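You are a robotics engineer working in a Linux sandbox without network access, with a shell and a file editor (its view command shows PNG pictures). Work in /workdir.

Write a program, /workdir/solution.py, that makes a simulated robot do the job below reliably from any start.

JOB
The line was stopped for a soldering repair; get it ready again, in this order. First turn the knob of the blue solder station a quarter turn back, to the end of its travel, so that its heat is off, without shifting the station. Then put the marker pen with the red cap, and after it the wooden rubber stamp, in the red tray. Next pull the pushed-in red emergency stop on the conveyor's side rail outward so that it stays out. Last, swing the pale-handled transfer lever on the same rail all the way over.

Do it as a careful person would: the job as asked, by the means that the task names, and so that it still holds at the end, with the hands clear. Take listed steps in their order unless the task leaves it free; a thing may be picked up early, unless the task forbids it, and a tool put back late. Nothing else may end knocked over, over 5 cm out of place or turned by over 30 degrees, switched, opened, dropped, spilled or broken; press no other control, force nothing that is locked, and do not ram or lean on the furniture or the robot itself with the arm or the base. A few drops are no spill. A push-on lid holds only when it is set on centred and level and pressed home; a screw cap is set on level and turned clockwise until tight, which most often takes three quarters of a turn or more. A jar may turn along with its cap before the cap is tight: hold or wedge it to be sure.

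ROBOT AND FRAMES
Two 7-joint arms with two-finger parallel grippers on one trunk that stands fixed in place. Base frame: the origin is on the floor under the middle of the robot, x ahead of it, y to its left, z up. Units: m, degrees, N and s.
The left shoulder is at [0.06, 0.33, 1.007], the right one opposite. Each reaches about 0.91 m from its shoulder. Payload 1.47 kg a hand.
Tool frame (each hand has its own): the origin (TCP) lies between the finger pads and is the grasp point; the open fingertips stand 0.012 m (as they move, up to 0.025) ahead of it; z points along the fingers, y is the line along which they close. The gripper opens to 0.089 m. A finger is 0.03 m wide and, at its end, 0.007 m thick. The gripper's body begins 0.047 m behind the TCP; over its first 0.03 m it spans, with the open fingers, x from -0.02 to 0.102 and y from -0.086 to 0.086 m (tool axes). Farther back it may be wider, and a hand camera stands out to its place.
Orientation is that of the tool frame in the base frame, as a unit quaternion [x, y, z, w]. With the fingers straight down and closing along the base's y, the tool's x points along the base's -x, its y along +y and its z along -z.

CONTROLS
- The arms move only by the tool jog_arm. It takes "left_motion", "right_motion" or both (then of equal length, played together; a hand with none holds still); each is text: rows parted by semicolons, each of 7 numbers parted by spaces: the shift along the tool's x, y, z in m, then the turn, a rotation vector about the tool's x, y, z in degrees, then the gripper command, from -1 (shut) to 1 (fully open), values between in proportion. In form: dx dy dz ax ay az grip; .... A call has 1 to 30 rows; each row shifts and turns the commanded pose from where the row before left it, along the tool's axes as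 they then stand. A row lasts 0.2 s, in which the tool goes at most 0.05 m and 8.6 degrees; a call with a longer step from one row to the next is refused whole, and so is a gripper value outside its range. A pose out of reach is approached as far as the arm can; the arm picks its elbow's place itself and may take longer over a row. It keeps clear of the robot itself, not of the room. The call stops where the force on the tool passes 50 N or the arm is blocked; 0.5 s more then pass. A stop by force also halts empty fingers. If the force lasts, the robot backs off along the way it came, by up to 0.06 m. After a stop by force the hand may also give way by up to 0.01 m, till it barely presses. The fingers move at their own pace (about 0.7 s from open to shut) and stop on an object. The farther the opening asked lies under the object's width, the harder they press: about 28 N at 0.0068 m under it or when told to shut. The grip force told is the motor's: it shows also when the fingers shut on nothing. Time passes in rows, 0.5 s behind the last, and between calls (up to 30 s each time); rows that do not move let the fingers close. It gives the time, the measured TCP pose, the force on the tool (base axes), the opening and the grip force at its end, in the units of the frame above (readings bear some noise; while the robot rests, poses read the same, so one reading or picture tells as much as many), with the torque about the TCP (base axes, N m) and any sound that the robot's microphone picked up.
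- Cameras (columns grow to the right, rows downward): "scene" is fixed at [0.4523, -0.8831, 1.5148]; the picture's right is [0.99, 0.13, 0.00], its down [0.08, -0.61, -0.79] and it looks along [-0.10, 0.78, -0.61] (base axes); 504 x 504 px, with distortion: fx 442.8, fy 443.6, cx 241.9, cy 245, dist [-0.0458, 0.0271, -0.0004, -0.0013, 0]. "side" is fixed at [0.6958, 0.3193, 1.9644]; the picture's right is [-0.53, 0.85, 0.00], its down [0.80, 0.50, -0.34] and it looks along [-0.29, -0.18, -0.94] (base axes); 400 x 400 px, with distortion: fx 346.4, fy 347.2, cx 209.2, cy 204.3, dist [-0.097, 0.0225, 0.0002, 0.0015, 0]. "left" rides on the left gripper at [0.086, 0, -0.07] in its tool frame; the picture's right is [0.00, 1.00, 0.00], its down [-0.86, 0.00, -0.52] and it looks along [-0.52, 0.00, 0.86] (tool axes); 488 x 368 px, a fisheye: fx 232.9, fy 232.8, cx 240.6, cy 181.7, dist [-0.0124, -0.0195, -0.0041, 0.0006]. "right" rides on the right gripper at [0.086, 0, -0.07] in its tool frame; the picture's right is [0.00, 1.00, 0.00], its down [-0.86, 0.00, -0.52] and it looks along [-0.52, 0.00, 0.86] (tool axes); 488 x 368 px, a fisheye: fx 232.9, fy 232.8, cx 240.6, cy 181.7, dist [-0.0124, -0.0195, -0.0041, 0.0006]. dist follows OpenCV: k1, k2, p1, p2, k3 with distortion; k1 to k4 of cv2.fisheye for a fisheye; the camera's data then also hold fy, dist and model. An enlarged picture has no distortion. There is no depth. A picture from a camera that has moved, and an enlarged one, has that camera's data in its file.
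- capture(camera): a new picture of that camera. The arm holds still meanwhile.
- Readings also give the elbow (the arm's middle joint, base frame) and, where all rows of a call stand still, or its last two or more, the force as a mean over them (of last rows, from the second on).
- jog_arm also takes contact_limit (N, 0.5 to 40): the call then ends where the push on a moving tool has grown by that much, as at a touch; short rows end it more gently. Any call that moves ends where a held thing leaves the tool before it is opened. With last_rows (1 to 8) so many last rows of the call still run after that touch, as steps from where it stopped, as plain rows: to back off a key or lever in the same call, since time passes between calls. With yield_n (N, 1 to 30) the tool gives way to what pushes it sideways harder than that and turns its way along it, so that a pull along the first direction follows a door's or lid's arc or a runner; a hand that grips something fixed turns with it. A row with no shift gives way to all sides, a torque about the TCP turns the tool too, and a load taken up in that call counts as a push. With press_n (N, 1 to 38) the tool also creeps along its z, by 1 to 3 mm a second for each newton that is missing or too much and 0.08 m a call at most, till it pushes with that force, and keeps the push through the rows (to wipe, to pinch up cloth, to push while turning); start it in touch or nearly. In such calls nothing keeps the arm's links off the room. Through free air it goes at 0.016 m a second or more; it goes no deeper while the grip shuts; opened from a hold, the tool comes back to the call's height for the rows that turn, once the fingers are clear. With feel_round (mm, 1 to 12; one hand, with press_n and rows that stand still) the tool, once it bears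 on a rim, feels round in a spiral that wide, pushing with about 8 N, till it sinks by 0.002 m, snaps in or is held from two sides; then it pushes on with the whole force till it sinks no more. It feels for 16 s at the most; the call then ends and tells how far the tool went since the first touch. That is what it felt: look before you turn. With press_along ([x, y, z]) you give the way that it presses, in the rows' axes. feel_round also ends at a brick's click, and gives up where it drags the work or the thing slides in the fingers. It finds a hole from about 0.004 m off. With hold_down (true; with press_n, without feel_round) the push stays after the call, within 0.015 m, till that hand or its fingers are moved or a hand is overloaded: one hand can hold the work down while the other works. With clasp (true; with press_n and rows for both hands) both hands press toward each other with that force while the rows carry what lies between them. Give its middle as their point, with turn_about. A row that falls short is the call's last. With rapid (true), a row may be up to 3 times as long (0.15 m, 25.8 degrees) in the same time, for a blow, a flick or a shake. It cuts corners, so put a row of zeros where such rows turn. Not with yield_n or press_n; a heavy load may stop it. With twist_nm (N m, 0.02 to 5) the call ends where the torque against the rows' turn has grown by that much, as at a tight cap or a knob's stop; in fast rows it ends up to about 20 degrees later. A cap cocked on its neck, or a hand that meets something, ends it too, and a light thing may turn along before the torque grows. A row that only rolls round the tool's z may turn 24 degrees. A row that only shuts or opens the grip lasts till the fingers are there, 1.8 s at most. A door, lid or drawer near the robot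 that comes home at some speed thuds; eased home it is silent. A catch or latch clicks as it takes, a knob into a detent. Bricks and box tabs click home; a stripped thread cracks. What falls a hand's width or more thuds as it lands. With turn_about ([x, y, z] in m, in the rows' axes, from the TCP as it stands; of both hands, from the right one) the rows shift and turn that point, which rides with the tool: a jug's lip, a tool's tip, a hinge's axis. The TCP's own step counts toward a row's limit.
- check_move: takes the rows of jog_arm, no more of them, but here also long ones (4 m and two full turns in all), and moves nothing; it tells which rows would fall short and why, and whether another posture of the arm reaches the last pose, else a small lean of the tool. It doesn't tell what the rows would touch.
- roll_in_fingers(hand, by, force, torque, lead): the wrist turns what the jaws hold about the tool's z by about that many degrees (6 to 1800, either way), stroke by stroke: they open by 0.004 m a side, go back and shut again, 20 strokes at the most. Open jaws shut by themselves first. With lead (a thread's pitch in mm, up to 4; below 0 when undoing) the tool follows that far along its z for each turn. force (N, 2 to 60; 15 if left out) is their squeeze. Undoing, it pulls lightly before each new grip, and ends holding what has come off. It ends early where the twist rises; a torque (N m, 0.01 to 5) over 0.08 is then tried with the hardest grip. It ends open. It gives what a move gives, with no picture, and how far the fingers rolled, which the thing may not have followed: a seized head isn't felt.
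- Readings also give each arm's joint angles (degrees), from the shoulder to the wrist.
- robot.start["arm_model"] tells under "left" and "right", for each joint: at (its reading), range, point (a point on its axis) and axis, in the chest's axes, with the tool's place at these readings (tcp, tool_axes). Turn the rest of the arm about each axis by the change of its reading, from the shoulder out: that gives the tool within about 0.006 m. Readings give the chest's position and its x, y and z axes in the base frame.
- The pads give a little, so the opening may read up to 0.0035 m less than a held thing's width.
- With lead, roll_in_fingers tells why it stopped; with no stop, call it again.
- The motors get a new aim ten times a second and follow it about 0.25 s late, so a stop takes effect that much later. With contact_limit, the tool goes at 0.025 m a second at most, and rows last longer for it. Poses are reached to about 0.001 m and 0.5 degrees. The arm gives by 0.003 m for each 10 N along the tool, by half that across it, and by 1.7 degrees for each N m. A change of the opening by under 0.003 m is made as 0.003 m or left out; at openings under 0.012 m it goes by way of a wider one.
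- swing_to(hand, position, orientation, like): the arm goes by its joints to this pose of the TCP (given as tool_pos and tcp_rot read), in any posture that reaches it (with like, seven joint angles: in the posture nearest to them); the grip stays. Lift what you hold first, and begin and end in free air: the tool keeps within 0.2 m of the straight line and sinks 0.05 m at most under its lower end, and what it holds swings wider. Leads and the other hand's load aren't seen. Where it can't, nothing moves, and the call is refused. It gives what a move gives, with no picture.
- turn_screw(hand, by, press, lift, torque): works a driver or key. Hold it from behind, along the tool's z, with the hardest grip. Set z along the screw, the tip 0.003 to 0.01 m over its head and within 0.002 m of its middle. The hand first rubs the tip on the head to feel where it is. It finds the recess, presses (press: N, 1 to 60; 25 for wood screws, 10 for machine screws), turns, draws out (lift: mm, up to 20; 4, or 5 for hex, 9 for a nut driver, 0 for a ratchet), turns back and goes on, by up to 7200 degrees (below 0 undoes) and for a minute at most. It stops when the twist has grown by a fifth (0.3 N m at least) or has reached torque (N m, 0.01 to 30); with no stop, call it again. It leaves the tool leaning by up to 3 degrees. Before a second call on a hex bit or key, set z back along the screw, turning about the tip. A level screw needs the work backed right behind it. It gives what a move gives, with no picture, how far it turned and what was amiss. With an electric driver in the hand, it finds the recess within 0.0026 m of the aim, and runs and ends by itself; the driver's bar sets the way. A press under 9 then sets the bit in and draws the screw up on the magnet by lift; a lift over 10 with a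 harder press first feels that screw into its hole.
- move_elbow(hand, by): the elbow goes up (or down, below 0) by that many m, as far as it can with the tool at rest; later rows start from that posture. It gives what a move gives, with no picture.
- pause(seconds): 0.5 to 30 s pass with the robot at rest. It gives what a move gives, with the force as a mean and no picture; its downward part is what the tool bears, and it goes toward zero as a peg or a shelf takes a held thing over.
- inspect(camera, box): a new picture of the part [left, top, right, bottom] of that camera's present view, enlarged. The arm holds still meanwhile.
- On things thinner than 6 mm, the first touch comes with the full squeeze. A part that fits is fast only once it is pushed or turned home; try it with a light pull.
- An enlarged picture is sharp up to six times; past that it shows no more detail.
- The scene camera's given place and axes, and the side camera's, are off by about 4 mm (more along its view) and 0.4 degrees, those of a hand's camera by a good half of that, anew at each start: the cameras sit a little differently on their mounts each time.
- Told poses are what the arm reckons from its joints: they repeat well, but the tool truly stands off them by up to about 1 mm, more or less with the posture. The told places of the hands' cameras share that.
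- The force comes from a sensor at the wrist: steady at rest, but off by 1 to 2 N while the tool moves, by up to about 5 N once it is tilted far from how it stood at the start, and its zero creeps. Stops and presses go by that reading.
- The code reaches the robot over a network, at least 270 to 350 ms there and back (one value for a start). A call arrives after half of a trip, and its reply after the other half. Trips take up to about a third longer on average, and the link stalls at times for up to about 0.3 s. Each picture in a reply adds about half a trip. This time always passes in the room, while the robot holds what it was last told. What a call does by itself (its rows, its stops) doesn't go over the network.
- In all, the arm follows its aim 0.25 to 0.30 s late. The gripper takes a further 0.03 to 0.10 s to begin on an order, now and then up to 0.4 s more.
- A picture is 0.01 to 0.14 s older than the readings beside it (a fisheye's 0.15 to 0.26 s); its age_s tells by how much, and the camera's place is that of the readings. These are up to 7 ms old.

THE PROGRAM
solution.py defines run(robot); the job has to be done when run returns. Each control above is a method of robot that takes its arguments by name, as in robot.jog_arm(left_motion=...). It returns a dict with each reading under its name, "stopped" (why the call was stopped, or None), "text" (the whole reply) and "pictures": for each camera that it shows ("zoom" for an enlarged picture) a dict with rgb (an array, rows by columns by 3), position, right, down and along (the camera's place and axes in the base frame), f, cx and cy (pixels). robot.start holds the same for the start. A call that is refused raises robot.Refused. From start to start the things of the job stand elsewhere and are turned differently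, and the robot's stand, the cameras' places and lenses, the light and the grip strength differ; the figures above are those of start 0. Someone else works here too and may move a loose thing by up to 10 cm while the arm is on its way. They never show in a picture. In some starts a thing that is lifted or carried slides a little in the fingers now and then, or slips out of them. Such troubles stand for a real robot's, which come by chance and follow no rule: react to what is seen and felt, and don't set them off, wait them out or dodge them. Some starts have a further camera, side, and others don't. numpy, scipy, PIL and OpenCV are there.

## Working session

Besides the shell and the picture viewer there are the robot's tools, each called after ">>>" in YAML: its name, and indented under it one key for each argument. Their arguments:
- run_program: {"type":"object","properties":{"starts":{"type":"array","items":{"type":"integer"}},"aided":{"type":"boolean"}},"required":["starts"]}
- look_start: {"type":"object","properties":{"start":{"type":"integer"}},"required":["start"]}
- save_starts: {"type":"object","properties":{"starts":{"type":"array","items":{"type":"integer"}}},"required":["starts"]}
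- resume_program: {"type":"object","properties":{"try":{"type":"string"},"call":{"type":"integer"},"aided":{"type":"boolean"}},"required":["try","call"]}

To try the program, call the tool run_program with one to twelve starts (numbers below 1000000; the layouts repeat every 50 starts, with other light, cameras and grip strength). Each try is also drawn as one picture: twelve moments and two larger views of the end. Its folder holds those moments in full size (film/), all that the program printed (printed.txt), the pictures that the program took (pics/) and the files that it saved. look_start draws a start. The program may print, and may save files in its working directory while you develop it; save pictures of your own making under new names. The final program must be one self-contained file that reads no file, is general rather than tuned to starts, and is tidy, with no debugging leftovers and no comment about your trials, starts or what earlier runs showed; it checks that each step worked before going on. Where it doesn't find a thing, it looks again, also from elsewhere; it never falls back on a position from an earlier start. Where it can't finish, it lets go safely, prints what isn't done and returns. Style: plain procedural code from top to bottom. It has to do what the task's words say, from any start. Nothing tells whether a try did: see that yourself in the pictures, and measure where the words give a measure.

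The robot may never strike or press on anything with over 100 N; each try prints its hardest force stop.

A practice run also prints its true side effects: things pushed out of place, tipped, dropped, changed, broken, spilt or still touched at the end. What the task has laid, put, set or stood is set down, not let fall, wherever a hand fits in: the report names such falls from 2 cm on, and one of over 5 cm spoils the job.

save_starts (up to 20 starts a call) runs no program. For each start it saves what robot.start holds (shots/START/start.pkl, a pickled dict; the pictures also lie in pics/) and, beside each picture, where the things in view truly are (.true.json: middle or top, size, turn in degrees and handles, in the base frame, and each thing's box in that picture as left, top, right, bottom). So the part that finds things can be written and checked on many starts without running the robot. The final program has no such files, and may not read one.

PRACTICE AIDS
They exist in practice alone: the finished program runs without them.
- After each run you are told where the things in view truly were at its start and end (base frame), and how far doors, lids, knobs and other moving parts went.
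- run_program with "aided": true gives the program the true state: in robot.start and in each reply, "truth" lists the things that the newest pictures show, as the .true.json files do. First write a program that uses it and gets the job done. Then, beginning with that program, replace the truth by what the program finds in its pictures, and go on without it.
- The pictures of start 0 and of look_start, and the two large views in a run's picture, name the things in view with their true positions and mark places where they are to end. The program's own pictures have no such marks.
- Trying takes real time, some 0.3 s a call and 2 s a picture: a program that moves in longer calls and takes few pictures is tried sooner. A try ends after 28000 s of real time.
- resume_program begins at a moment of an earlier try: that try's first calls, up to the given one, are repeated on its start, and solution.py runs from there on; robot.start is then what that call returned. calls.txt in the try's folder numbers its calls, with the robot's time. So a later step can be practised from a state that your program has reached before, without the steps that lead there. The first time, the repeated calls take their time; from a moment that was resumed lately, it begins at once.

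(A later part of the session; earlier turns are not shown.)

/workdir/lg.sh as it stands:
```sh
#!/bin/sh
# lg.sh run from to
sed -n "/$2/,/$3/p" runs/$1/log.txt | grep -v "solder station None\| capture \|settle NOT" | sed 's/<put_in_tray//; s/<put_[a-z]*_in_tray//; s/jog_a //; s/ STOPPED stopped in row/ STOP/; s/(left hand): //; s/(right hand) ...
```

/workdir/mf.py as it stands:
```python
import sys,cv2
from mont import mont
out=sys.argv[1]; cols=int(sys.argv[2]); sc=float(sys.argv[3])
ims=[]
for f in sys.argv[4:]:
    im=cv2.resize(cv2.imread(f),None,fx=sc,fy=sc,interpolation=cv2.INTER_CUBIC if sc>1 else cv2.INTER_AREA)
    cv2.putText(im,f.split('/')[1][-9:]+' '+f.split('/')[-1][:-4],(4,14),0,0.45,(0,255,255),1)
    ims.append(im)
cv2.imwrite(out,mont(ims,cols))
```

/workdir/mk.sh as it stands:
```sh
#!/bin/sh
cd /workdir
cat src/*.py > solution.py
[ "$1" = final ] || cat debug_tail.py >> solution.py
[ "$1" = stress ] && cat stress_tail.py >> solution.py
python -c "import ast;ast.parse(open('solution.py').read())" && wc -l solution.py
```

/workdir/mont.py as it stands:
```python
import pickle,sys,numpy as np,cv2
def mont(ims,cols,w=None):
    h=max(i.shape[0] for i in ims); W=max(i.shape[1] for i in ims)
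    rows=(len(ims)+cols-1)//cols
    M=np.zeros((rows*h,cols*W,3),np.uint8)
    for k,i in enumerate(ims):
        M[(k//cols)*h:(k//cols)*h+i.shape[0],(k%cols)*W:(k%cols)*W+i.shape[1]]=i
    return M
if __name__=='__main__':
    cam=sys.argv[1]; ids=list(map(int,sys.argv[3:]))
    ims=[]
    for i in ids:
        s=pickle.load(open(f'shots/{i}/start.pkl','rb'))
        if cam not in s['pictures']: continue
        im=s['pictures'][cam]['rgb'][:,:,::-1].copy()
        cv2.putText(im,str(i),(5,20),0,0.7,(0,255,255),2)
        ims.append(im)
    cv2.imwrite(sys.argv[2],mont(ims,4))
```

```bash
cd /workdir && for s in 40 47 41 42 43 44; do echo "== $s"; awk '{printf "%s:%s:%s ", $1,$2,substr($4,1,1)}' runs/021_start$s/calls.txt | cut -d' ' -f22-68; done; python mf.py v/a.png 9 0.42 $(for s in 40 47 41; do ls runs/021_start$s/pics/*left.png | tail -n +4 | head -9; done); python mf.py v/b.png 6 0.5 $(for s in 42 43 44; do ls runs/021_start$s/pics/*left.png | tail -n +4 | head -12; done); for s in 40 47 41 42 43 44; do ls runs/021_start$s/pics/*left.png | wc -l; done
```

```text
== 40
22:52.0:s 23:52.3:c 24:58.7:j 25:59.1:c 26:61.9:j 27:62.3:c 28:67.0:j 29:68.1:j 30:69.8:j 31:75.5:j 32:77.3:j 33:78.8:j 34:79.1:c 35:84.6:j 36:84.9:c 37:88.3:j 38:88.6:c 39:92.4:j 40:94.1:j 41:99.5:j 42:99.9:c 43:104.1:j 44:107.1:j 45:108.6:j 46:110.3:j 47:110.7:c 48:113.6:j 49:117.4:s 50:119.3:s 51:119.7:c 52:122.9:j 53:123.2:c 54:125.2:j 55:128.3:j 56:130.1:j 57:132.6:j 58:135.0:j 59:136.3:j 60:137.5:j 61:137.8:c 62:140.8:j 63:143.2:s 64:143.6:c 65:146.1:j 66:146.5:c 67:148.7:j 68:152.0:j
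== 47
22:51.1:s 23:51.5:c 24:57.5:j 25:58.0:c 26:61.0:j 27:61.4:c 28:66.1:j 29:67.2:j 30:69.0:j 31:73.7:j 32:75.3:j 33:76.6:j 34:77.0:c 35:82.8:j 36:83.2:c 37:86.6:j 38:87.1:c 39:90.8:j 40:92.6:j 41:98.4:j 42:98.8:c 43:103.0:j 44:105.9:j 45:107.4:j 46:109.1:j 47:109.5:c 48:112.4:j 49:115.5:s 50:117.5:s 51:117.9:c 52:121.2:j 53:121.6:c 54:123.5:j 55:126.6:j 56:128.7:j 57:131.1:j 58:133.3:j 59:134.6:j 60:135.7:j 61:136.1:c 62:139.1:j 63:141.5:s 64:141.9:c 65:144.4:j 66:144.8:c 67:147.0:j 68:150.3:j
== 41
22:45.5:j 23:49.0:s 24:49.3:c 25:55.0:j 26:55.3:c 27:58.1:j 28:58.4:c 29:61.2:j 30:62.8:s 31:63.1:c 32:67.0:j 33:67.2:c 34:70.0:j 35:70.2:c 36:74.8:j 37:75.8:j 38:77.5:j 39:82.8:j 40:84.5:j 41:84.8:c 42:88.8:j 43:89.1:c 44:92.3:j 45:92.5:c 46:96.1:j 47:97.7:j 48:101.3:j 49:101.6:c 50:105.8:j 51:108.6:j 52:110.0:j 53:111.7:j 54:112.0:c 55:114.8:j 56:116.7:s 57:118.5:s 58:118.8:c 59:121.7:j 60:121.9:c 61:123.7:j 62:126.8:j 63:128.5:j 64:130.9:j 65:133.4:j 66:134.6:j 67:135.7:j 68:135.9:c
== 42
22:48.2:j 23:51.8:s 24:52.1:c 25:56.2:j 26:56.6:c 27:59.3:j 28:59.6:c 29:62.5:j 30:64.7:s 31:65.1:c 32:69.0:j 33:69.3:c 34:72.4:j 35:72.7:c 36:77.2:j 37:78.3:j 38:80.0:j 39:85.6:j 40:85.9:c 41:90.1:j 42:93.0:j 43:94.4:j 44:96.3:j 45:96.7:c 46:101.3:j 47:101.6:c 48:104.8:j 49:105.2:c 50:108.8:j 51:110.5:j 52:114.7:j 53:115.1:c 54:119.3:j 55:122.4:j 56:123.9:j 57:125.7:j 58:126.0:c 59:128.9:j 60:131.7:s 61:133.6:s 62:133.9:c 63:136.9:j 64:137.2:c 65:139.1:j 66:142.3:j 67:144.0:j 68:146.5:j
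== 43
22:48.0:j 23:52.1:s 24:52.5:c 25:59.3:j 26:59.7:c 27:62.5:j 28:62.9:c 29:65.8:j 30:68.0:s 31:68.4:c 32:72.0:j 33:72.4:c 34:75.3:j 35:75.7:c 36:79.8:j 37:80.9:j 38:82.6:j 39:87.1:j 40:87.5:c 41:91.8:j 42:94.2:j 43:95.8:j 44:97.7:j 45:98.1:c 46:101.9:j 47:102.3:c 48:105.6:j 49:106.0:c 50:109.7:j 51:111.5:j 52:116.0:j 53:116.3:c 54:120.6:j 55:123.6:j 56:125.1:j 57:126.8:j 58:127.2:c 59:130.1:j 60:132.6:s 61:134.5:s 62:135.0:c 63:138.1:j 64:138.5:c 65:139.9:j 66:143.1:j 67:145.1:j 68:147.7:j
== 44
22:50.3:s 23:50.6:c 24:55.5:j 25:55.8:c 26:58.6:j 27:59.0:c 28:63.2:j 29:64.2:j 30:65.9:j 31:67.5:j 32:70.6:j 33:72.9:s 34:73.2:c 35:76.8:j 36:77.1:c 37:79.9:j 38:80.2:c 39:84.8:j 40:85.9:j 41:87.5:j 42:93.1:j 43:93.4:c 44:97.6:j 45:100.1:j 46:102.0:j 47:103.8:j 48:104.1:c 49:110.6:j 50:111.0:c 51:114.1:j 52:114.4:c 53:118.0:j 54:119.4:j 55:124.1:j 56:124.4:c 57:128.5:j 58:131.2:j 59:132.7:j 60:134.3:j 61:134.6:c 62:137.5:j 63:140.2:s 64:142.0:s 65:142.3:c 66:145.6:j 67:145.9:c 68:147.7:j
11
11
14
15
15
15
```

View /workdir/v/a.png

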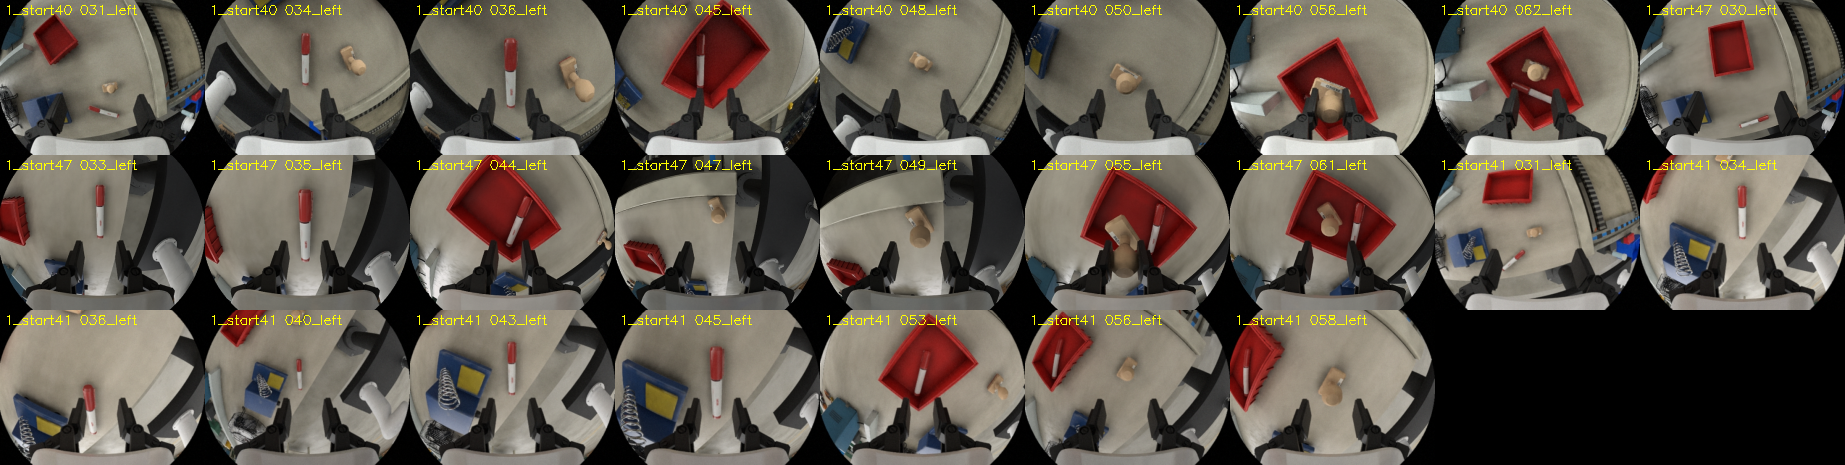

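View /workdir/v/b.png

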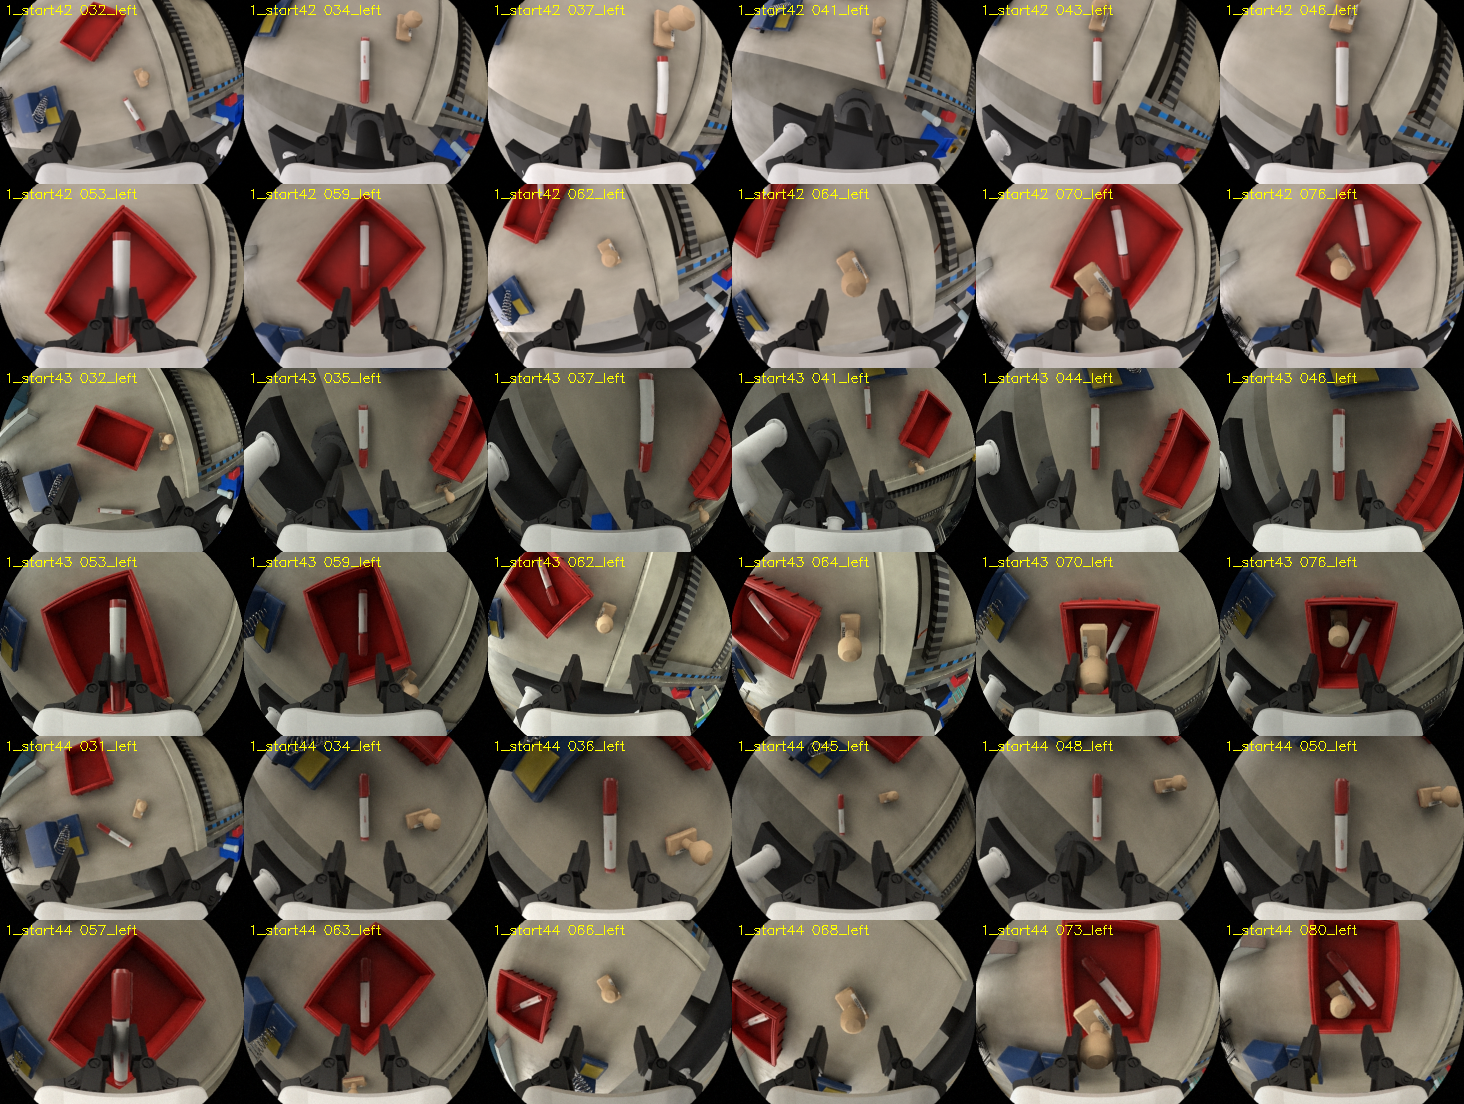

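```bash
cd /workdir && ./mk.sh
```

```text
1350 solution.py
```

>>> run_program:
  starts: [40,41,47]
  aided: true

```text
start 40: the program ran to its end; ended at 175 s after 78 calls; force stops 0; side effects: none; picture: runs/022_start40/film.png
truly, at the start (base frame, m): solder station heat knob middle [0.38, 0.528, 0.793], turned to 90.0 degrees (shut 0.0, open 270.0); marker pen middle [0.405, 0.223, 0.774], turned 57.0 degrees; red reject tray top [0.78, 0.358, 0.769], turned -157.0 degrees; rubber stamp middle [0.504, 0.172, 0.803], turned 89.0 degrees; emergency stop middle [0.25, -0.43, 0.774], slid to 0.012 (shut 0.0, open 0.012); transfer lever middle [0.238, -0.21, 0.822], turned to 0.0 degrees (shut 0.0, open 50.0); solder station middle [0.462, 0.48, 0.833], turned -90.0 degrees
truly, at the end (base frame, m): solder station heat knob middle [0.38, 0.528, 0.793], turned to 0.0 degrees (shut 0.0, open 270.0); marker pen middle [0.77, 0.348, 0.778], turned 63.0 degrees; red reject tray top [0.78, 0.358, 0.769], turned -157.0 degrees; rubber stamp middle [0.729, 0.357, 0.807], turned 46.0 degrees; emergency stop middle [0.25, -0.43, 0.786], slid to 0.0 (shut 0.0, open 0.012); transfer lever middle [0.238, -0.116, 0.778], turned to 50.0 degrees (shut 0.0, open 50.0); solder station middle [0.461, 0.48, 0.833], turned -90.0 degrees; red reject tray middle [0.78, 0.358, 0.79], turned -157.0 degrees
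truly, parts that move: solder station heat knob turns from 0 (shut) to 270 (open) degrees: 90 at the start, -0 to 90.3 on the way, 0 at the end; emergency stop slides from 0 (shut) to 12 (open) mm: 12 at the start, -0 to 12 on the way, 0 at the end; transfer lever turns from 0 (shut) to 50 (open) degrees: 0 at the start, 0 to 50 on the way, 50 at the end; fan impeller turns from 0 (shut) to 360 (open) degrees: -0 at the start, -0 to -0 on the way, -0 at the end

start 41: the program ran to its end; ended at 196 s after 97 calls; force stops 0; side effects: none; picture: runs/022_start41/film.png
truly, at the start (base frame, m): solder station heat knob middle [0.48, 0.578, 0.793], turned to 90.0 degrees (shut 0.0, open 270.0); marker pen middle [0.458, 0.326, 0.774], turned -63.0 degrees; red reject tray top [0.77, 0.263, 0.769], turned 73.0 degrees; rubber stamp middle [0.553, 0.204, 0.803], turned -90.0 degrees; emergency stop middle [0.35, -0.38, 0.774], slid to 0.012 (shut 0.0, open 0.012); transfer lever middle [0.338, -0.16, 0.822], turned to 0.0 degrees (shut 0.0, open 50.0); solder station middle [0.562, 0.53, 0.833], turned -90.0 degrees
truly, at the end (base frame, m): solder station heat knob middle [0.48, 0.577, 0.793], turned to 0.0 degrees (shut 0.0, open 270.0); marker pen middle [0.767, 0.245, 0.778], turned -67.0 degrees; red reject tray top [0.77, 0.263, 0.769], turned 73.0 degrees; rubber stamp middle [0.795, 0.307, 0.807], turned -46.0 degrees; emergency stop middle [0.35, -0.38, 0.786], slid to 0.0 (shut 0.0, open 0.012); transfer lever middle [0.338, -0.066, 0.778], turned to 50.0 degrees (shut 0.0, open 50.0); solder station middle [0.562, 0.53, 0.833], turned -90.0 degrees; red reject tray middle [0.77, 0.263, 0.79], turned 73.0 degrees
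truly, parts that move: solder station heat knob turns from 0 (shut) to 270 (open) degrees: 90 at the start, -0 to 90.2 on the way, 0 at the end; emergency stop slides from 0 (shut) to 12 (open) mm: 12 at the start, -0 to 12 on the way, 0 at the end; transfer lever turns from 0 (shut) to 50 (open) degrees: 0 at the start, 0 to 50 on the way, 50 at the end; fan impeller turns from 0 (shut) to 360 (open) degrees: -0 at the start, -0 to -0 on the way, -0 at the end

start 47: the program ran to its end; ended at 200 s after 90 calls; force stops 0; side effects: none; picture: runs/022_start47/film.png
truly, at the start (base frame, m): solder station heat knob middle [0.38, 0.528, 0.793], turned to 90.0 degrees (shut 0.0, open 270.0); marker pen middle [0.342, 0.192, 0.774], turned -85.0 degrees; red reject tray top [0.675, 0.209, 0.769], turned -4.0 degrees; rubber stamp middle [0.329, 0.013, 0.803], turned 114.0 degrees; emergency stop middle [0.25, -0.43, 0.774], slid to 0.012 (shut 0.0, open 0.012); transfer lever middle [0.238, -0.21, 0.822], turned to 0.0 degrees (shut 0.0, open 50.0); red reject tray middle [0.675, 0.209, 0.79], turned -4.0 degrees; solder station middle [0.462, 0.48, 0.833], turned -90.0 degrees
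truly, at the end (base frame, m): solder station heat knob middle [0.38, 0.527, 0.793], turned to 0.0 degrees (shut 0.0, open 270.0); marker pen middle [0.678, 0.222, 0.779], turned -165.0 degrees; red reject tray top [0.675, 0.209, 0.769], turned -4.0 degrees; rubber stamp middle [0.702, 0.186, 0.807], turned -165.0 degrees; emergency stop middle [0.25, -0.43, 0.786], slid to 0.0001 (shut 0.0, open 0.012); transfer lever middle [0.238, -0.116, 0.778], turned to 50.0 degrees (shut 0.0, open 50.0); solder station middle [0.462, 0.48, 0.833], turned -90.0 degrees; red reject tray middle [0.675, 0.209, 0.79], turned -4.0 degrees
truly, parts that move: solder station heat knob turns from 0 (shut) to 270 (open) degrees: 90 at the start, -0 to 90 on the way, 0 at the end; emergency stop slides from 0 (shut) to 12 (open) mm: 12 at the start, -0 to 12 on the way, 0.1 at the end; transfer lever turns from 0 (shut) to 50 (open) degrees: 0 at the start, 0 to 50 on the way, 50 at the end; fan impeller turns from 0 (shut) to 360 (open) degrees: -0 at the start, -0 to -0 on the way, -0 at the end
```

```bash
cd /workdir && for s in 40 41 47; do echo == $s; ./lg.sh 022_start$s "Done: turn" "Done: put the marker" | grep -A12 "set_fingers<pick" | cut -c1-230; done; ./mk.sh final; md5sum solution.py final_v2.py
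```

```text
== 40
 30 t 70.7 l r2 set_fingers<pick p[0.4044, 0.2254, 0.7921] F[-0.3, -0.1, -0.3] w0.0164 TRUTH pen=[[0.405, 0.223, 0.774], 56.0, 1]
       plan w17/0 tilt 10 twist 59 at [0.7648 0.3552 0.7975] in tray [-0.0159  0.0026  0.0326]
 31 t 76.6 l r24 travel<deliver p[0.7648, 0.3533, 0.8638] F[-0.4, 0.5, -0.3] w0.0164 TRUTH pen=[[0.768, 0.35, 0.846], 63.0, 9]
       look IN HAND off by (tool axes) [-1.1  1.8 -0.8] yaw 63 vs 63.0 tilt 9
       confirm tray [0.7805 0.3573 0.7649] yaw 22.6 err [ 0.5 -0.7] like 0.92
 33 t 81.3 l r15 lower<deliver p[0.7652, 0.3522, 0.8058] F[-0.3, 0.2, -0.1] w0.0164 TRUTH pen=[[0.768, 0.349, 0.788], 63.0, 9]
 34 t 83.6 l r7 lower<deliver p[0.7653, 0.3523, 0.7978] F[-0.3, 0.3, -0.2] w0.0164 TRUTH pen=[[0.769, 0.349, 0.78], 63.0, 9]
 35 t 85.1 l r2 set_fingers<let_go p[0.7653, 0.3522, 0.7979] F[-0.2, 0.2, 0.1] w0.0296 TRUTH pen=[[0.77, 0.348, 0.778], 63.0, 0]
 36 t 87.0 l r5 withdraw p[0.7461, 0.3615, 0.916] F[-0.3, 0.3, -0.3] w0.0296
       confirm tray [0.7801 0.3569 0.7649] yaw 22.9 err [ 0.1 -1.1] like 0.96
       spot marker [0.7682 0.3474 0.7779] yaw 62.0 err [-1.8 -0.6] like 0.91
Done: put the marker in the tray
== 41
 39 t 79.4 l r2 set_fingers<pick p[0.4651, 0.2631, 0.7925] F[-0.2, 0.1, -0.2] w0.0168 TRUTH pen=[[0.464, 0.262, 0.774], -64.0, 1]
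       plan w17/0 tilt 10 twist -58 at [0.7699 0.2494 0.7981] in tray [-0.017   0.0018  0.0326]
 40 t 84.6 l r21 travel<deliver p[0.7691, 0.2477, 0.8641] F[-0.2, 0.2, -0.6] w0.0165 TRUTH pen=[[0.771, 0.248, 0.846], -67.0, 9]
       look IN HAND off by (tool axes) [0.4 0.9 0.1] yaw -67 vs -67.0 tilt 9
       confirm tray [0.7704 0.2618 0.7655] yaw 72.9 err [ 0.4 -1.2] like 0.89
 42 t 89.0 l r15 lower<deliver p[0.7632, 0.2444, 0.8063] F[-0.1, 0.1, -0.3] w0.0165 TRUTH pen=[[0.765, 0.245, 0.788], -67.0, 9]
 43 t 91.3 l r7 lower<deliver p[0.7631, 0.2444, 0.7978] F[-0.2, 0.0, -0.2] w0.0165 TRUTH pen=[[0.765, 0.245, 0.78], -67.0, 9]
 44 t 92.7 l r2 set_fingers<let_go p[0.7632, 0.2444, 0.7979] F[-0.1, 0.0, 0.0] w0.0297 TRUTH pen=[[0.767, 0.245, 0.778], -67.0, 0]
 45 t 94.5 l r5 withdraw p[0.7436, 0.236, 0.9161] F[-0.1, -0.1, -0.2] w0.0297
       confirm tray [0.7708 0.262  0.7655] yaw 73.0 err [ 0.8 -1. ] like 0.96
       spot marker [0.7686 0.2449 0.7785] yaw -67.0 err [ 1.6 -0.1] like 0.92
       confirm stamp [0.5561 0.202  0.7655] yaw -91.2 err [ 3.1 -2. ] like 0.87
Done: put the marker in the tray
== 47
 30 t 69.0 l r2 set_fingers<pick p[0.3433, 0.1929, 0.7919] F[0.2, -0.2, 0.1] w0.0164 TRUTH pen=[[0.342, 0.192, 0.774], -85.0, 1]
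       plan w17/0 tilt 0 twist -34 at [0.6917 0.2094 0.7961] in tray [ 0.0154 -0.0007  0.0311]
 31 t 73.0 l r22 travel<deliver p[0.5963, 0.2051, 0.8872] F[0.1, -0.8, 0.0] w0.0000 STOP 15 the held thing left the tool;  TRUTH pen=[[0.535, 0.208, 0.775], -105.0, 54]
 32 t 74.8 l r2 set_fingers<let_go p[0.5961, 0.2051, 0.8873] F[0.1, -0.1, -0.3] w0.0300
 33 t 76.1 l r2 withdraw p[0.5957, 0.2047, 0.9154] F[0.0, -0.3, -0.2] w0.0300
       confirm tray [0.6769 0.2113 0.7651] yaw -4.1 err [1.9 2.3] like 0.97
       spot marker [0.5363 0.208  0.7741] yaw -104.5 err [1.3 0. ] like 0.79
       confirm stamp [0.3347 0.0146 0.7651] yaw 112.5 err [5.7 1.6] like 0.88
       plan w17/41 tilt 20 twist 32 at [0.6268 0.2088 0.7992] in tray [-0.0498 -0.006   0.0341]
       plan w17/41 tilt 20 twist 32 at [0.6268 0.2088 0.7992] in tray [-0.0498 -0.006   0.0341]
 35 t 84.9 l r30 travel<pick p[0.5115, 0.114, 0.9167] F[-0.6, -1.0, -0.3] w0.0408
 36 t 86.0 l r1 travel<pick p[0.5116, 0.114, 0.9168] F[-0.6, -0.6, -0.5] w0.0408
       confirm tray [0.6746 0.2115 0.7651] yaw -4.2 err [-0.4  2.5] like 1.00
--
 42 t 97.1 l r2 set_fingers<pick p[0.5205, 0.1566, 0.7956] F[-0.6, -0.9, -0.5] w0.0180 TRUTH pen=[[0.534, 0.208, 0.775], -106.0, 53]
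       plan w17/0 tilt 20 twist 32 at [0.6249 0.2093 0.7998] in tray [-0.0495 -0.0059  0.0347]
 43 t102.0 l r19 travel<deliver p[0.6249, 0.2085, 0.8651] F[-0.2, -1.1, -0.3] w0.0180 TRUTH pen=[[0.676, 0.223, 0.845], -165.0, 53]
       look IN HAND off by (tool axes) [ 1.2 -0.1 -1.2] yaw -164 vs -165.0 tilt 53
       confirm tray [0.6765 0.2103 0.7651] yaw -4.2 err [1.5 1.3] like 0.91
 45 t106.7 l r15 lower<deliver p[0.6269, 0.2076, 0.8074] F[-0.3, -1.1, -0.2] w0.0180 TRUTH pen=[[0.678, 0.222, 0.787], -165.0, 53]
 46 t109.1 l r8 lower<deliver p[0.6272, 0.2075, 0.7994] F[-0.5, -1.2, 0.0] w0.0180 STOP 8 touch TRUTH pen=[[0.678, 0.222, 0.779], -165.0, 53]
 47 t110.6 l r2 set_fingers<let_go p[0.6273, 0.2075, 0.7994] F[-0.4, -1.1, -0.2] w0.0300 TRUTH pen=[[0.678, 0.222, 0.779], -165.0, 54]
 48 t112.6 l r5 withdraw p[0.5861, 0.1961, 0.9149] F[-0.7, -0.8, -0.5] w0.0300
       confirm solder station [0.3863 0.5327 0.7651] yaw 0.6 err [-1.7  5.7] like 0.90
       confirm tray [0.6748 0.2113 0.7651] yaw -4.2 err [-0.2  2.3] like 0.97
       spot marker [0.6786 0.224  0.7781] yaw -165.0 err [0.6 2. ] like 0.87
Done: put the marker in the tray
1223 solution.py
9b7e64d97c910394d8ab99a25c768a8a  solution.py
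9b7e64d97c910394d8ab99a25c768a8a  final_v2.py
```

>>> run_program:
  starts: [265,331,437,539,642,746,848,927,1035,1129]

```text
start 265: the program ran to its end; ended at 190 s after 92 calls; force stops 0; side effects: none; picture: runs/023_start265/film.png
truly, at the start (base frame, m): solder station heat knob middle [0.43, 0.478, 0.793], turned to 90.0 degrees (shut 0.0, open 270.0); marker pen middle [0.368, 0.179, 0.774], turned -84.0 degrees; red reject tray top [0.723, 0.149, 0.769], turned 113.0 degrees; rubber stamp middle [0.422, 0.037, 0.803], turned -69.0 degrees; emergency stop middle [0.3, -0.48, 0.774], slid to 0.012 (shut 0.0, open 0.012); transfer lever middle [0.288, -0.26, 0.822], turned to 0.0 degrees (shut 0.0, open 50.0); solder station middle [0.512, 0.43, 0.833], turned -90.0 degrees
truly, at the end (base frame, m): solder station heat knob middle [0.43, 0.477, 0.793], turned to 0.0 degrees (shut 0.0, open 270.0); marker pen middle [0.712, 0.142, 0.778], turned -87.0 degrees; red reject tray top [0.723, 0.15, 0.769], turned 113.0 degrees; rubber stamp middle [0.757, 0.141, 0.785], turned 22.0 degrees; emergency stop middle [0.3, -0.48, 0.786], slid to 0.0001 (shut 0.0, open 0.012); transfer lever middle [0.288, -0.166, 0.778], turned to 50.0 degrees (shut 0.0, open 50.0); solder station middle [0.512, 0.43, 0.833], turned -90.0 degrees; small axial fan middle [0.57, 0.82, 0.843], turned 110.0 degrees; fan impeller middle [0.57, 0.82, 0.811], turned to -0.0 degrees (shut 0.0, open 360.0)
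truly, parts that move: solder station heat knob turns from 0 (shut) to 270 (open) degrees: 90 at the start, -0 to 90 on the way, 0 at the end; emergency stop slides from 0 (shut) to 12 (open) mm: 12 at the start, -0 to 12 on the way, 0.1 at the end; transfer lever turns from 0 (shut) to 50 (open) degrees: 0 at the start, 0 to 50 on the way, 50 at the end; fan impeller turns from 0 (shut) to 360 (open) degrees: -0 at the start, -0 to -0 on the way, -0 at the end
Done: turn the heat off
Done: put the marker in the tray
Done: put the stamp in the tray
Done: pull the emergency stop out
Done: swing the lever over

start 331: the program ran to its end; ended at 190 s after 78 calls; force stops 0; side effects: none; picture: runs/023_start331/film.png
truly, at the start (base frame, m): solder station heat knob middle [0.43, 0.528, 0.793], turned to 90.0 degrees (shut 0.0, open 270.0); marker pen middle [0.353, 0.289, 0.774], turned 74.0 degrees; red reject tray top [0.855, 0.207, 0.769], turned 79.0 degrees; rubber stamp middle [0.452, 0.061, 0.803], turned 106.0 degrees; emergency stop middle [0.3, -0.43, 0.774], slid to 0.012 (shut 0.0, open 0.012); transfer lever middle [0.288, -0.21, 0.822], turned to 0.0 degrees (shut 0.0, open 50.0)
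truly, at the end (base frame, m): solder station heat knob middle [0.43, 0.528, 0.793], turned to 0.0 degrees (shut 0.0, open 270.0); marker pen middle [0.86, 0.225, 0.778], turned 39.0 degrees; red reject tray top [0.855, 0.207, 0.769], turned 79.0 degrees; rubber stamp middle [0.857, 0.159, 0.807], turned 75.0 degrees; emergency stop middle [0.3, -0.43, 0.786], slid to 0.0 (shut 0.0, open 0.012); transfer lever middle [0.288, -0.116, 0.778], turned to 50.0 degrees (shut 0.0, open 50.0); solder station middle [0.512, 0.48, 0.833], turned -90.0 degrees; small axial fan middle [0.57, 0.87, 0.843], turned 110.0 degrees
truly, parts that move: solder station heat knob turns from 0 (shut) to 270 (open) degrees: 90 at the start, -0 to 90.4 on the way, 0 at the end; emergency stop slides from 0 (shut) to 12 (open) mm: 12 at the start, -0 to 12 on the way, 0 at the end; transfer lever turns from 0 (shut) to 50 (open) degrees: 0 at the start, 0 to 50 on the way, 50 at the end; fan impeller turns from 0 (shut) to 360 (open) degrees: -0 at the start, -0 to -0 on the way, -0 at the end
Done: turn the heat off
Done: put the marker in the tray
Done: put the stamp in the tray
Done: pull the emergency stop out
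Done: swing the lever over

start 437: the program ran to its end; ended at 278 s after 152 calls; force stops 0; side effects: transfer valve lever was not taken as far as it goes; picture: runs/023_start437/film.png
truly, at the start (base frame, m): solder station heat knob middle [0.38, 0.528, 0.793], turned to 90.0 degrees (shut 0.0, open 270.0); marker pen middle [0.306, 0.15, 0.774], turned 90.0 degrees; red reject tray top [0.486, 0.227, 0.769], turned 143.0 degrees; rubber stamp middle [0.325, 0.032, 0.803], turned -86.0 degrees; emergency stop middle [0.25, -0.43, 0.774], slid to 0.012 (shut 0.0, open 0.012); transfer lever middle [0.238, -0.21, 0.822], turned to 0.0 degrees (shut 0.0, open 50.0); red reject tray middle [0.486, 0.227, 0.79], turned 143.0 degrees
truly, at the end (base frame, m): solder station heat knob middle [0.38, 0.526, 0.793], turned to 0.0 degrees (shut 0.0, open 270.0); marker pen middle [0.306, 0.15, 0.774], turned 90.0 degrees; red reject tray top [0.486, 0.227, 0.769], turned 143.0 degrees; rubber stamp middle [0.325, 0.032, 0.803], turned -86.0 degrees; emergency stop middle [0.25, -0.43, 0.774], slid to 0.012 (shut 0.0, open 0.012); transfer lever middle [0.238, -0.21, 0.822], turned to 0.0 degrees (shut 0.0, open 50.0); red reject tray middle [0.486, 0.227, 0.79], turned 143.0 degrees
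truly, parts that move: solder station heat knob turns from 0 (shut) to 270 (open) degrees: 90 at the start, -0 to 90 on the way, 0 at the end; emergency stop slides from 0 (shut) to 12 (open) mm: 12 at the start, 12 to 12 on the way, 12 at the end; transfer lever turns from 0 (shut) to 50 (open) degrees: 0 at the start, 0 to 0 on the way, 0 at the end; fan impeller turns from 0 (shut) to 360 (open) degrees: -0 at the start, -0 to -0 on the way, -0 at the end
Done: turn the heat off
Stopped: the hand can't bring the marker into the tray. Not done: put the marker in the tray; put the stamp in the tray; pull the emergency stop out; swing the lever over

start 539: the program ran to its end; ended at 164 s after 78 calls; force stops 0; side effects: none; picture: runs/023_start539/film.png
truly, at the start (base frame, m): solder station heat knob middle [0.481, 0.478, 0.793], turned to 90.0 degrees (shut 0.0, open 270.0); marker pen middle [0.451, 0.092, 0.774], turned 179.0 degrees; red reject tray top [0.78, 0.118, 0.769], turned 12.0 degrees; rubber stamp middle [0.71, -0.027, 0.803], turned 40.0 degrees; emergency stop middle [0.35, -0.48, 0.774], slid to 0.012 (shut 0.0, open 0.012); transfer lever middle [0.338, -0.26, 0.822], turned to 0.0 degrees (shut 0.0, open 50.0); solder station middle [0.562, 0.43, 0.833], turned -90.0 degrees; red reject tray middle [0.78, 0.118, 0.79], turned 12.0 degrees
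truly, at the end (base frame, m): solder station heat knob middle [0.48, 0.478, 0.793], turned to 0.0 degrees (shut 0.0, open 270.0); marker pen middle [0.785, 0.107, 0.778], turned 172.0 degrees; red reject tray top [0.78, 0.118, 0.769], turned 12.0 degrees; rubber stamp middle [0.826, 0.154, 0.807], turned 11.0 degrees; emergency stop middle [0.35, -0.48, 0.786], slid to 0.0 (shut 0.0, open 0.012); transfer lever middle [0.338, -0.167, 0.778], turned to 50.0 degrees (shut 0.0, open 50.0); solder station middle [0.562, 0.43, 0.833], turned -90.0 degrees; small axial fan middle [0.62, 0.82, 0.843], turned 110.0 degrees; fan impeller middle [0.62, 0.82, 0.811], turned to -0.0 degrees (shut 0.0, open 360.0)
truly, parts that move: solder station heat knob turns from 0 (shut) to 270 (open) degrees: 90 at the start, -0 to 90 on the way, 0 at the end; emergency stop slides from 0 (shut) to 12 (open) mm: 12 at the start, -0 to 12 on the way, 0 at the end; transfer lever turns from 0 (shut) to 50 (open) degrees: 0 at the start, 0 to 50 on the way, 50 at the end; fan impeller turns from 0 (shut) to 360 (open) degrees: -0 at the start, -0 to -0 on the way, -0 at the end
Done: turn the heat off
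Done: put the marker in the tray
Done: put the stamp in the tray
Done: pull the emergency stop out
Done: swing the lever over

start 642: the program ran to its end; ended at 182 s after 90 calls; force stops 0; side effects: none; picture: runs/023_start642/film.png
truly, at the start (base frame, m): solder station heat knob middle [0.481, 0.578, 0.793], turned to 90.0 degrees (shut 0.0, open 270.0); marker pen middle [0.46, 0.173, 0.774], turned -163.0 degrees; red reject tray top [0.793, 0.236, 0.769], turned -47.0 degrees; rubber stamp middle [0.577, 0.119, 0.803], turned 10.0 degrees; emergency stop middle [0.35, -0.38, 0.774], slid to 0.012 (shut 0.0, open 0.012); transfer lever middle [0.338, -0.16, 0.822], turned to 0.0 degrees (shut 0.0, open 50.0); solder station middle [0.562, 0.53, 0.833], turned -90.0 degrees; red reject tray middle [0.793, 0.236, 0.79], turned -47.0 degrees
truly, at the end (base frame, m): solder station heat knob middle [0.48, 0.578, 0.793], turned to 0.0 degrees (shut 0.0, open 270.0); marker pen middle [0.802, 0.246, 0.778], turned 153.0 degrees; red reject tray top [0.793, 0.236, 0.769], turned -47.0 degrees; rubber stamp middle [0.795, 0.199, 0.807], turned -23.0 degrees; emergency stop middle [0.35, -0.38, 0.786], slid to 0.0 (shut 0.0, open 0.012); transfer lever middle [0.338, -0.067, 0.778], turned to 50.0 degrees (shut 0.0, open 50.0); solder station middle [0.562, 0.53, 0.833], turned -90.0 degrees; red reject tray middle [0.793, 0.236, 0.79], turned -47.0 degrees
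truly, parts that move: solder station heat knob turns from 0 (shut) to 270 (open) degrees: 90 at the start, -0 to 90.2 on the way, 0 at the end; emergency stop slides from 0 (shut) to 12 (open) mm: 12 at the start, -0 to 12 on the way, 0 at the end; transfer lever turns from 0 (shut) to 50 (open) degrees: 0 at the start, 0 to 50 on the way, 50 at the end; fan impeller turns from 0 (shut) to 360 (open) degrees: -0 at the start, -0 to -0 on the way, -0 at the end
Done: turn the heat off
Done: put the marker in the tray
Done: put the stamp in the tray
Done: pull the emergency stop out
Done: swing the lever over

start 746: the program ran to its end; ended at 163 s after 77 calls; force stops 0; side effects: none; picture: runs/023_start746/film.png
truly, at the start (base frame, m): solder station heat knob middle [0.43, 0.528, 0.793], turned to 90.0 degrees (shut 0.0, open 270.0); marker pen middle [0.347, 0.15, 0.774], turned 90.0 degrees; red reject tray top [0.509, 0.198, 0.769], turned -140.0 degrees; rubber stamp middle [0.606, 0.017, 0.803], turned 116.0 degrees; emergency stop middle [0.3, -0.43, 0.774], slid to 0.012 (shut 0.0, open 0.012); transfer lever middle [0.288, -0.21, 0.822], turned to 0.0 degrees (shut 0.0, open 50.0); red reject tray middle [0.509, 0.198, 0.79], turned -140.0 degrees
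truly, at the end (base frame, m): solder station heat knob middle [0.43, 0.527, 0.793], turned to 0.0 degrees (shut 0.0, open 270.0); marker pen middle [0.498, 0.187, 0.778], turned 80.0 degrees; red reject tray top [0.509, 0.198, 0.769], turned -140.0 degrees; rubber stamp middle [0.553, 0.22, 0.807], turned 100.0 degrees; emergency stop middle [0.3, -0.43, 0.786], slid to 0.0001 (shut 0.0, open 0.012); transfer lever middle [0.288, -0.116, 0.778], turned to 50.0 degrees (shut 0.0, open 50.0); solder station middle [0.512, 0.48, 0.833], turned -90.0 degrees; red reject tray middle [0.509, 0.198, 0.79], turned -140.0 degrees; small axial fan middle [0.57, 0.87, 0.843], turned 110.0 degrees
truly, parts that move: solder station heat knob turns from 0 (shut) to 270 (open) degrees: 90 at the start, -0 to 90 on the way, 0 at the end; emergency stop slides from 0 (shut) to 12 (open) mm: 12 at the start, -0 to 12 on the way, 0.1 at the end; transfer lever turns from 0 (shut) to 50 (open) degrees: 0 at the start, 0 to 50 on the way, 50 at the end; fan impeller turns from 0 (shut) to 360 (open) degrees: -0 at the start, -0 to -0 on the way, -0 at the end
Done: turn the heat off
Done: put the marker in the tray
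Done: put the stamp in the tray
Done: pull the emergency stop out
Done: swing the lever over

start 848: the program ran to its end; ended at 171 s after 78 calls; force stops 0; side effects: none; picture: runs/023_start848/film.png
truly, at the start (base frame, m): solder station heat knob middle [0.381, 0.528, 0.793], turned to 90.0 degrees (shut 0.0, open 270.0); marker pen middle [0.315, 0.14, 0.774], turned -120.0 degrees; red reject tray top [0.478, 0.18, 0.769], turned -7.0 degrees; rubber stamp middle [0.567, 0.037, 0.803], turned -9.0 degrees; emergency stop middle [0.25, -0.43, 0.774], slid to 0.012 (shut 0.0, open 0.012); transfer lever middle [0.238, -0.21, 0.822], turned to 0.0 degrees (shut 0.0, open 50.0); red reject tray middle [0.478, 0.18, 0.79], turned -7.0 degrees
truly, at the end (base frame, m): solder station heat knob middle [0.38, 0.527, 0.793], turned to 0.0 degrees (shut 0.0, open 270.0); marker pen middle [0.495, 0.176, 0.778], turned -48.0 degrees; red reject tray top [0.478, 0.18, 0.769], turned -7.0 degrees; rubber stamp middle [0.428, 0.173, 0.807], turned -60.0 degrees; emergency stop middle [0.25, -0.43, 0.786], slid to 0.0 (shut 0.0, open 0.012); transfer lever middle [0.238, -0.117, 0.778], turned to 50.0 degrees (shut 0.0, open 50.0); solder station middle [0.462, 0.48, 0.833], turned -90.0 degrees; red reject tray middle [0.478, 0.18, 0.79], turned -7.0 degrees
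truly, parts that move: solder station heat knob turns from 0 (shut) to 270 (open) degrees: 90 at the start, -0 to 90.2 on the way, 0 at the end; emergency stop slides from 0 (shut) to 12 (open) mm: 12 at the start, -0 to 12 on the way, 0 at the end; transfer lever turns from 0 (shut) to 50 (open) degrees: 0 at the start, 0 to 50 on the way, 50 at the end; fan impeller turns from 0 (shut) to 360 (open) degrees: -0 at the start, -0 to -0 on the way, -0 at the end
Done: turn the heat off
Done: put the marker in the tray
Done: put the stamp in the tray
Done: pull the emergency stop out
Done: swing the lever over

start 927: the program ran to its end; ended at 166 s after 78 calls; force stops 0; side effects: none; picture: runs/023_start927/film.png
truly, at the start (base frame, m): solder station heat knob middle [0.43, 0.478, 0.793], turned to 90.0 degrees (shut 0.0, open 270.0); marker pen middle [0.423, 0.047, 0.774], turned -21.0 degrees; red reject tray top [0.553, 0.197, 0.769], turned 20.0 degrees; rubber stamp middle [0.542, 0.009, 0.803], turned -159.0 degrees; emergency stop middle [0.3, -0.48, 0.774], slid to 0.012 (shut 0.0, open 0.012); transfer lever middle [0.288, -0.26, 0.822], turned to 0.0 degrees (shut 0.0, open 50.0); red reject tray middle [0.553, 0.197, 0.79], turned 20.0 degrees
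truly, at the end (base frame, m): solder station heat knob middle [0.429, 0.477, 0.793], turned to 0.0 degrees (shut 0.0, open 270.0); marker pen middle [0.558, 0.185, 0.778], turned 0.0 degrees; red reject tray top [0.553, 0.197, 0.769], turned 20.0 degrees; rubber stamp middle [0.59, 0.236, 0.807], turned -158.0 degrees; emergency stop middle [0.3, -0.48, 0.786], slid to 0.0 (shut 0.0, open 0.012); transfer lever middle [0.288, -0.166, 0.778], turned to 50.0 degrees (shut 0.0, open 50.0); solder station middle [0.511, 0.43, 0.833], turned -90.0 degrees; red reject tray middle [0.553, 0.197, 0.79], turned 20.0 degrees; small axial fan middle [0.57, 0.82, 0.843], turned 110.0 degrees; fan impeller middle [0.57, 0.82, 0.811], turned to -0.0 degrees (shut 0.0, open 360.0)
truly, parts that move: solder station heat knob turns from 0 (shut) to 270 (open) degrees: 90 at the start, -0 to 90.3 on the way, 0 at the end; emergency stop slides from 0 (shut) to 12 (open) mm: 12 at the start, -0 to 12 on the way, 0 at the end; transfer lever turns from 0 (shut) to 50 (open) degrees: 0 at the start, 0 to 50 on the way, 50 at the end; fan impeller turns from 0 (shut) to 360 (open) degrees: -0 at the start, -0 to -0 on the way, -0 at the end
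Done: turn the heat off
Done: put the marker in the tray
Done: put the stamp in the tray
Done: pull the emergency stop out
Done: swing the lever over

start 1035: the program ran to its end; ended at 168 s after 78 calls; force stops 0; side effects: none; picture: runs/023_start1035/film.png
truly, at the start (base frame, m): solder station heat knob middle [0.43, 0.578, 0.793], turned to 90.0 degrees (shut 0.0, open 270.0); marker pen middle [0.644, 0.32, 0.774], turned -163.0 degrees; red reject tray top [0.689, 0.18, 0.769], turned 179.0 degrees; rubber stamp middle [0.654, 0.057, 0.803], turned 32.0 degrees; emergency stop middle [0.3, -0.38, 0.774], slid to 0.012 (shut 0.0, open 0.012); transfer lever middle [0.288, -0.16, 0.822], turned to 0.0 degrees (shut 0.0, open 50.0); red reject tray middle [0.689, 0.18, 0.79], turned 179.0 degrees; solder station middle [0.512, 0.53, 0.833], turned -90.0 degrees
truly, at the end (base frame, m): solder station heat knob middle [0.43, 0.578, 0.793], turned to 0.0 degrees (shut 0.0, open 270.0); marker pen middle [0.689, 0.192, 0.778], turned -160.0 degrees; red reject tray top [0.689, 0.18, 0.769], turned 179.0 degrees; rubber stamp middle [0.721, 0.155, 0.807], turned 27.0 degrees; emergency stop middle [0.3, -0.38, 0.786], slid to 0.0 (shut 0.0, open 0.012); transfer lever middle [0.288, -0.066, 0.778], turned to 50.0 degrees (shut 0.0, open 50.0); solder station middle [0.512, 0.53, 0.833], turned -90.0 degrees; red reject tray middle [0.689, 0.18, 0.79], turned 179.0 degrees
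truly, parts that move: solder station heat knob turns from 0 (shut) to 270 (open) degrees: 90 at the start, -0 to 90.2 on the way, 0 at the end; emergency stop slides from 0 (shut) to 12 (open) mm: 12 at the start, -0 to 12 on the way, 0 at the end; transfer lever turns from 0 (shut) to 50 (open) degrees: 0 at the start, 0 to 50 on the way, 50 at the end; fan impeller turns from 0 (shut) to 360 (open) degrees: -0 at the start, -0 to -0 on the way, -0 at the end
Done: turn the heat off
Done: put the marker in the tray
Done: put the stamp in the tray
Done: pull the emergency stop out
Done: swing the lever over

start 1129: the program ran to its end; ended at 164 s after 77 calls; force stops 0; side effects: none; picture: runs/023_start1129/film.png
truly, at the start (base frame, m): solder station heat knob middle [0.481, 0.578, 0.793], turned to 90.0 degrees (shut 0.0, open 270.0); marker pen middle [0.415, 0.3, 0.774], turned -53.0 degrees; red reject tray top [0.834, 0.327, 0.769], turned 170.0 degrees; rubber stamp middle [0.796, 0.116, 0.803], turned 32.0 degrees; emergency stop middle [0.35, -0.38, 0.774], slid to 0.012 (shut 0.0, open 0.012); transfer lever middle [0.338, -0.16, 0.822], turned to 0.0 degrees (shut 0.0, open 50.0)
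truly, at the end (base frame, m): solder station heat knob middle [0.48, 0.577, 0.793], turned to 0.0 degrees (shut 0.0, open 270.0); marker pen middle [0.834, 0.314, 0.778], turned -30.0 degrees; red reject tray top [0.834, 0.327, 0.769], turned 170.0 degrees; rubber stamp middle [0.869, 0.345, 0.807], turned -10.0 degrees; emergency stop middle [0.35, -0.38, 0.786], slid to 0.0 (shut 0.0, open 0.012); transfer lever middle [0.338, -0.067, 0.778], turned to 50.0 degrees (shut 0.0, open 50.0); solder station middle [0.562, 0.53, 0.833], turned -90.0 degrees; red reject tray middle [0.834, 0.327, 0.79], turned 170.0 degrees
truly, parts that move: solder station heat knob turns from 0 (shut) to 270 (open) degrees: 90 at the start, -0 to 90 on the way, 0 at the end; emergency stop slides from 0 (shut) to 12 (open) mm: 12 at the start, 0 to 12 on the way, 0 at the end; transfer lever turns from 0 (shut) to 50 (open) degrees: 0 at the start, 0 to 50 on the way, 50 at the end; fan impeller turns from 0 (shut) to 360 (open) degrees: -0 at the start, -0 to -0 on the way, -0 at the end
Done: turn the heat off
Done: put the marker in the tray
Done: put the stamp in the tray
Done: pull the emergency stop out
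Done: swing the lever over
```

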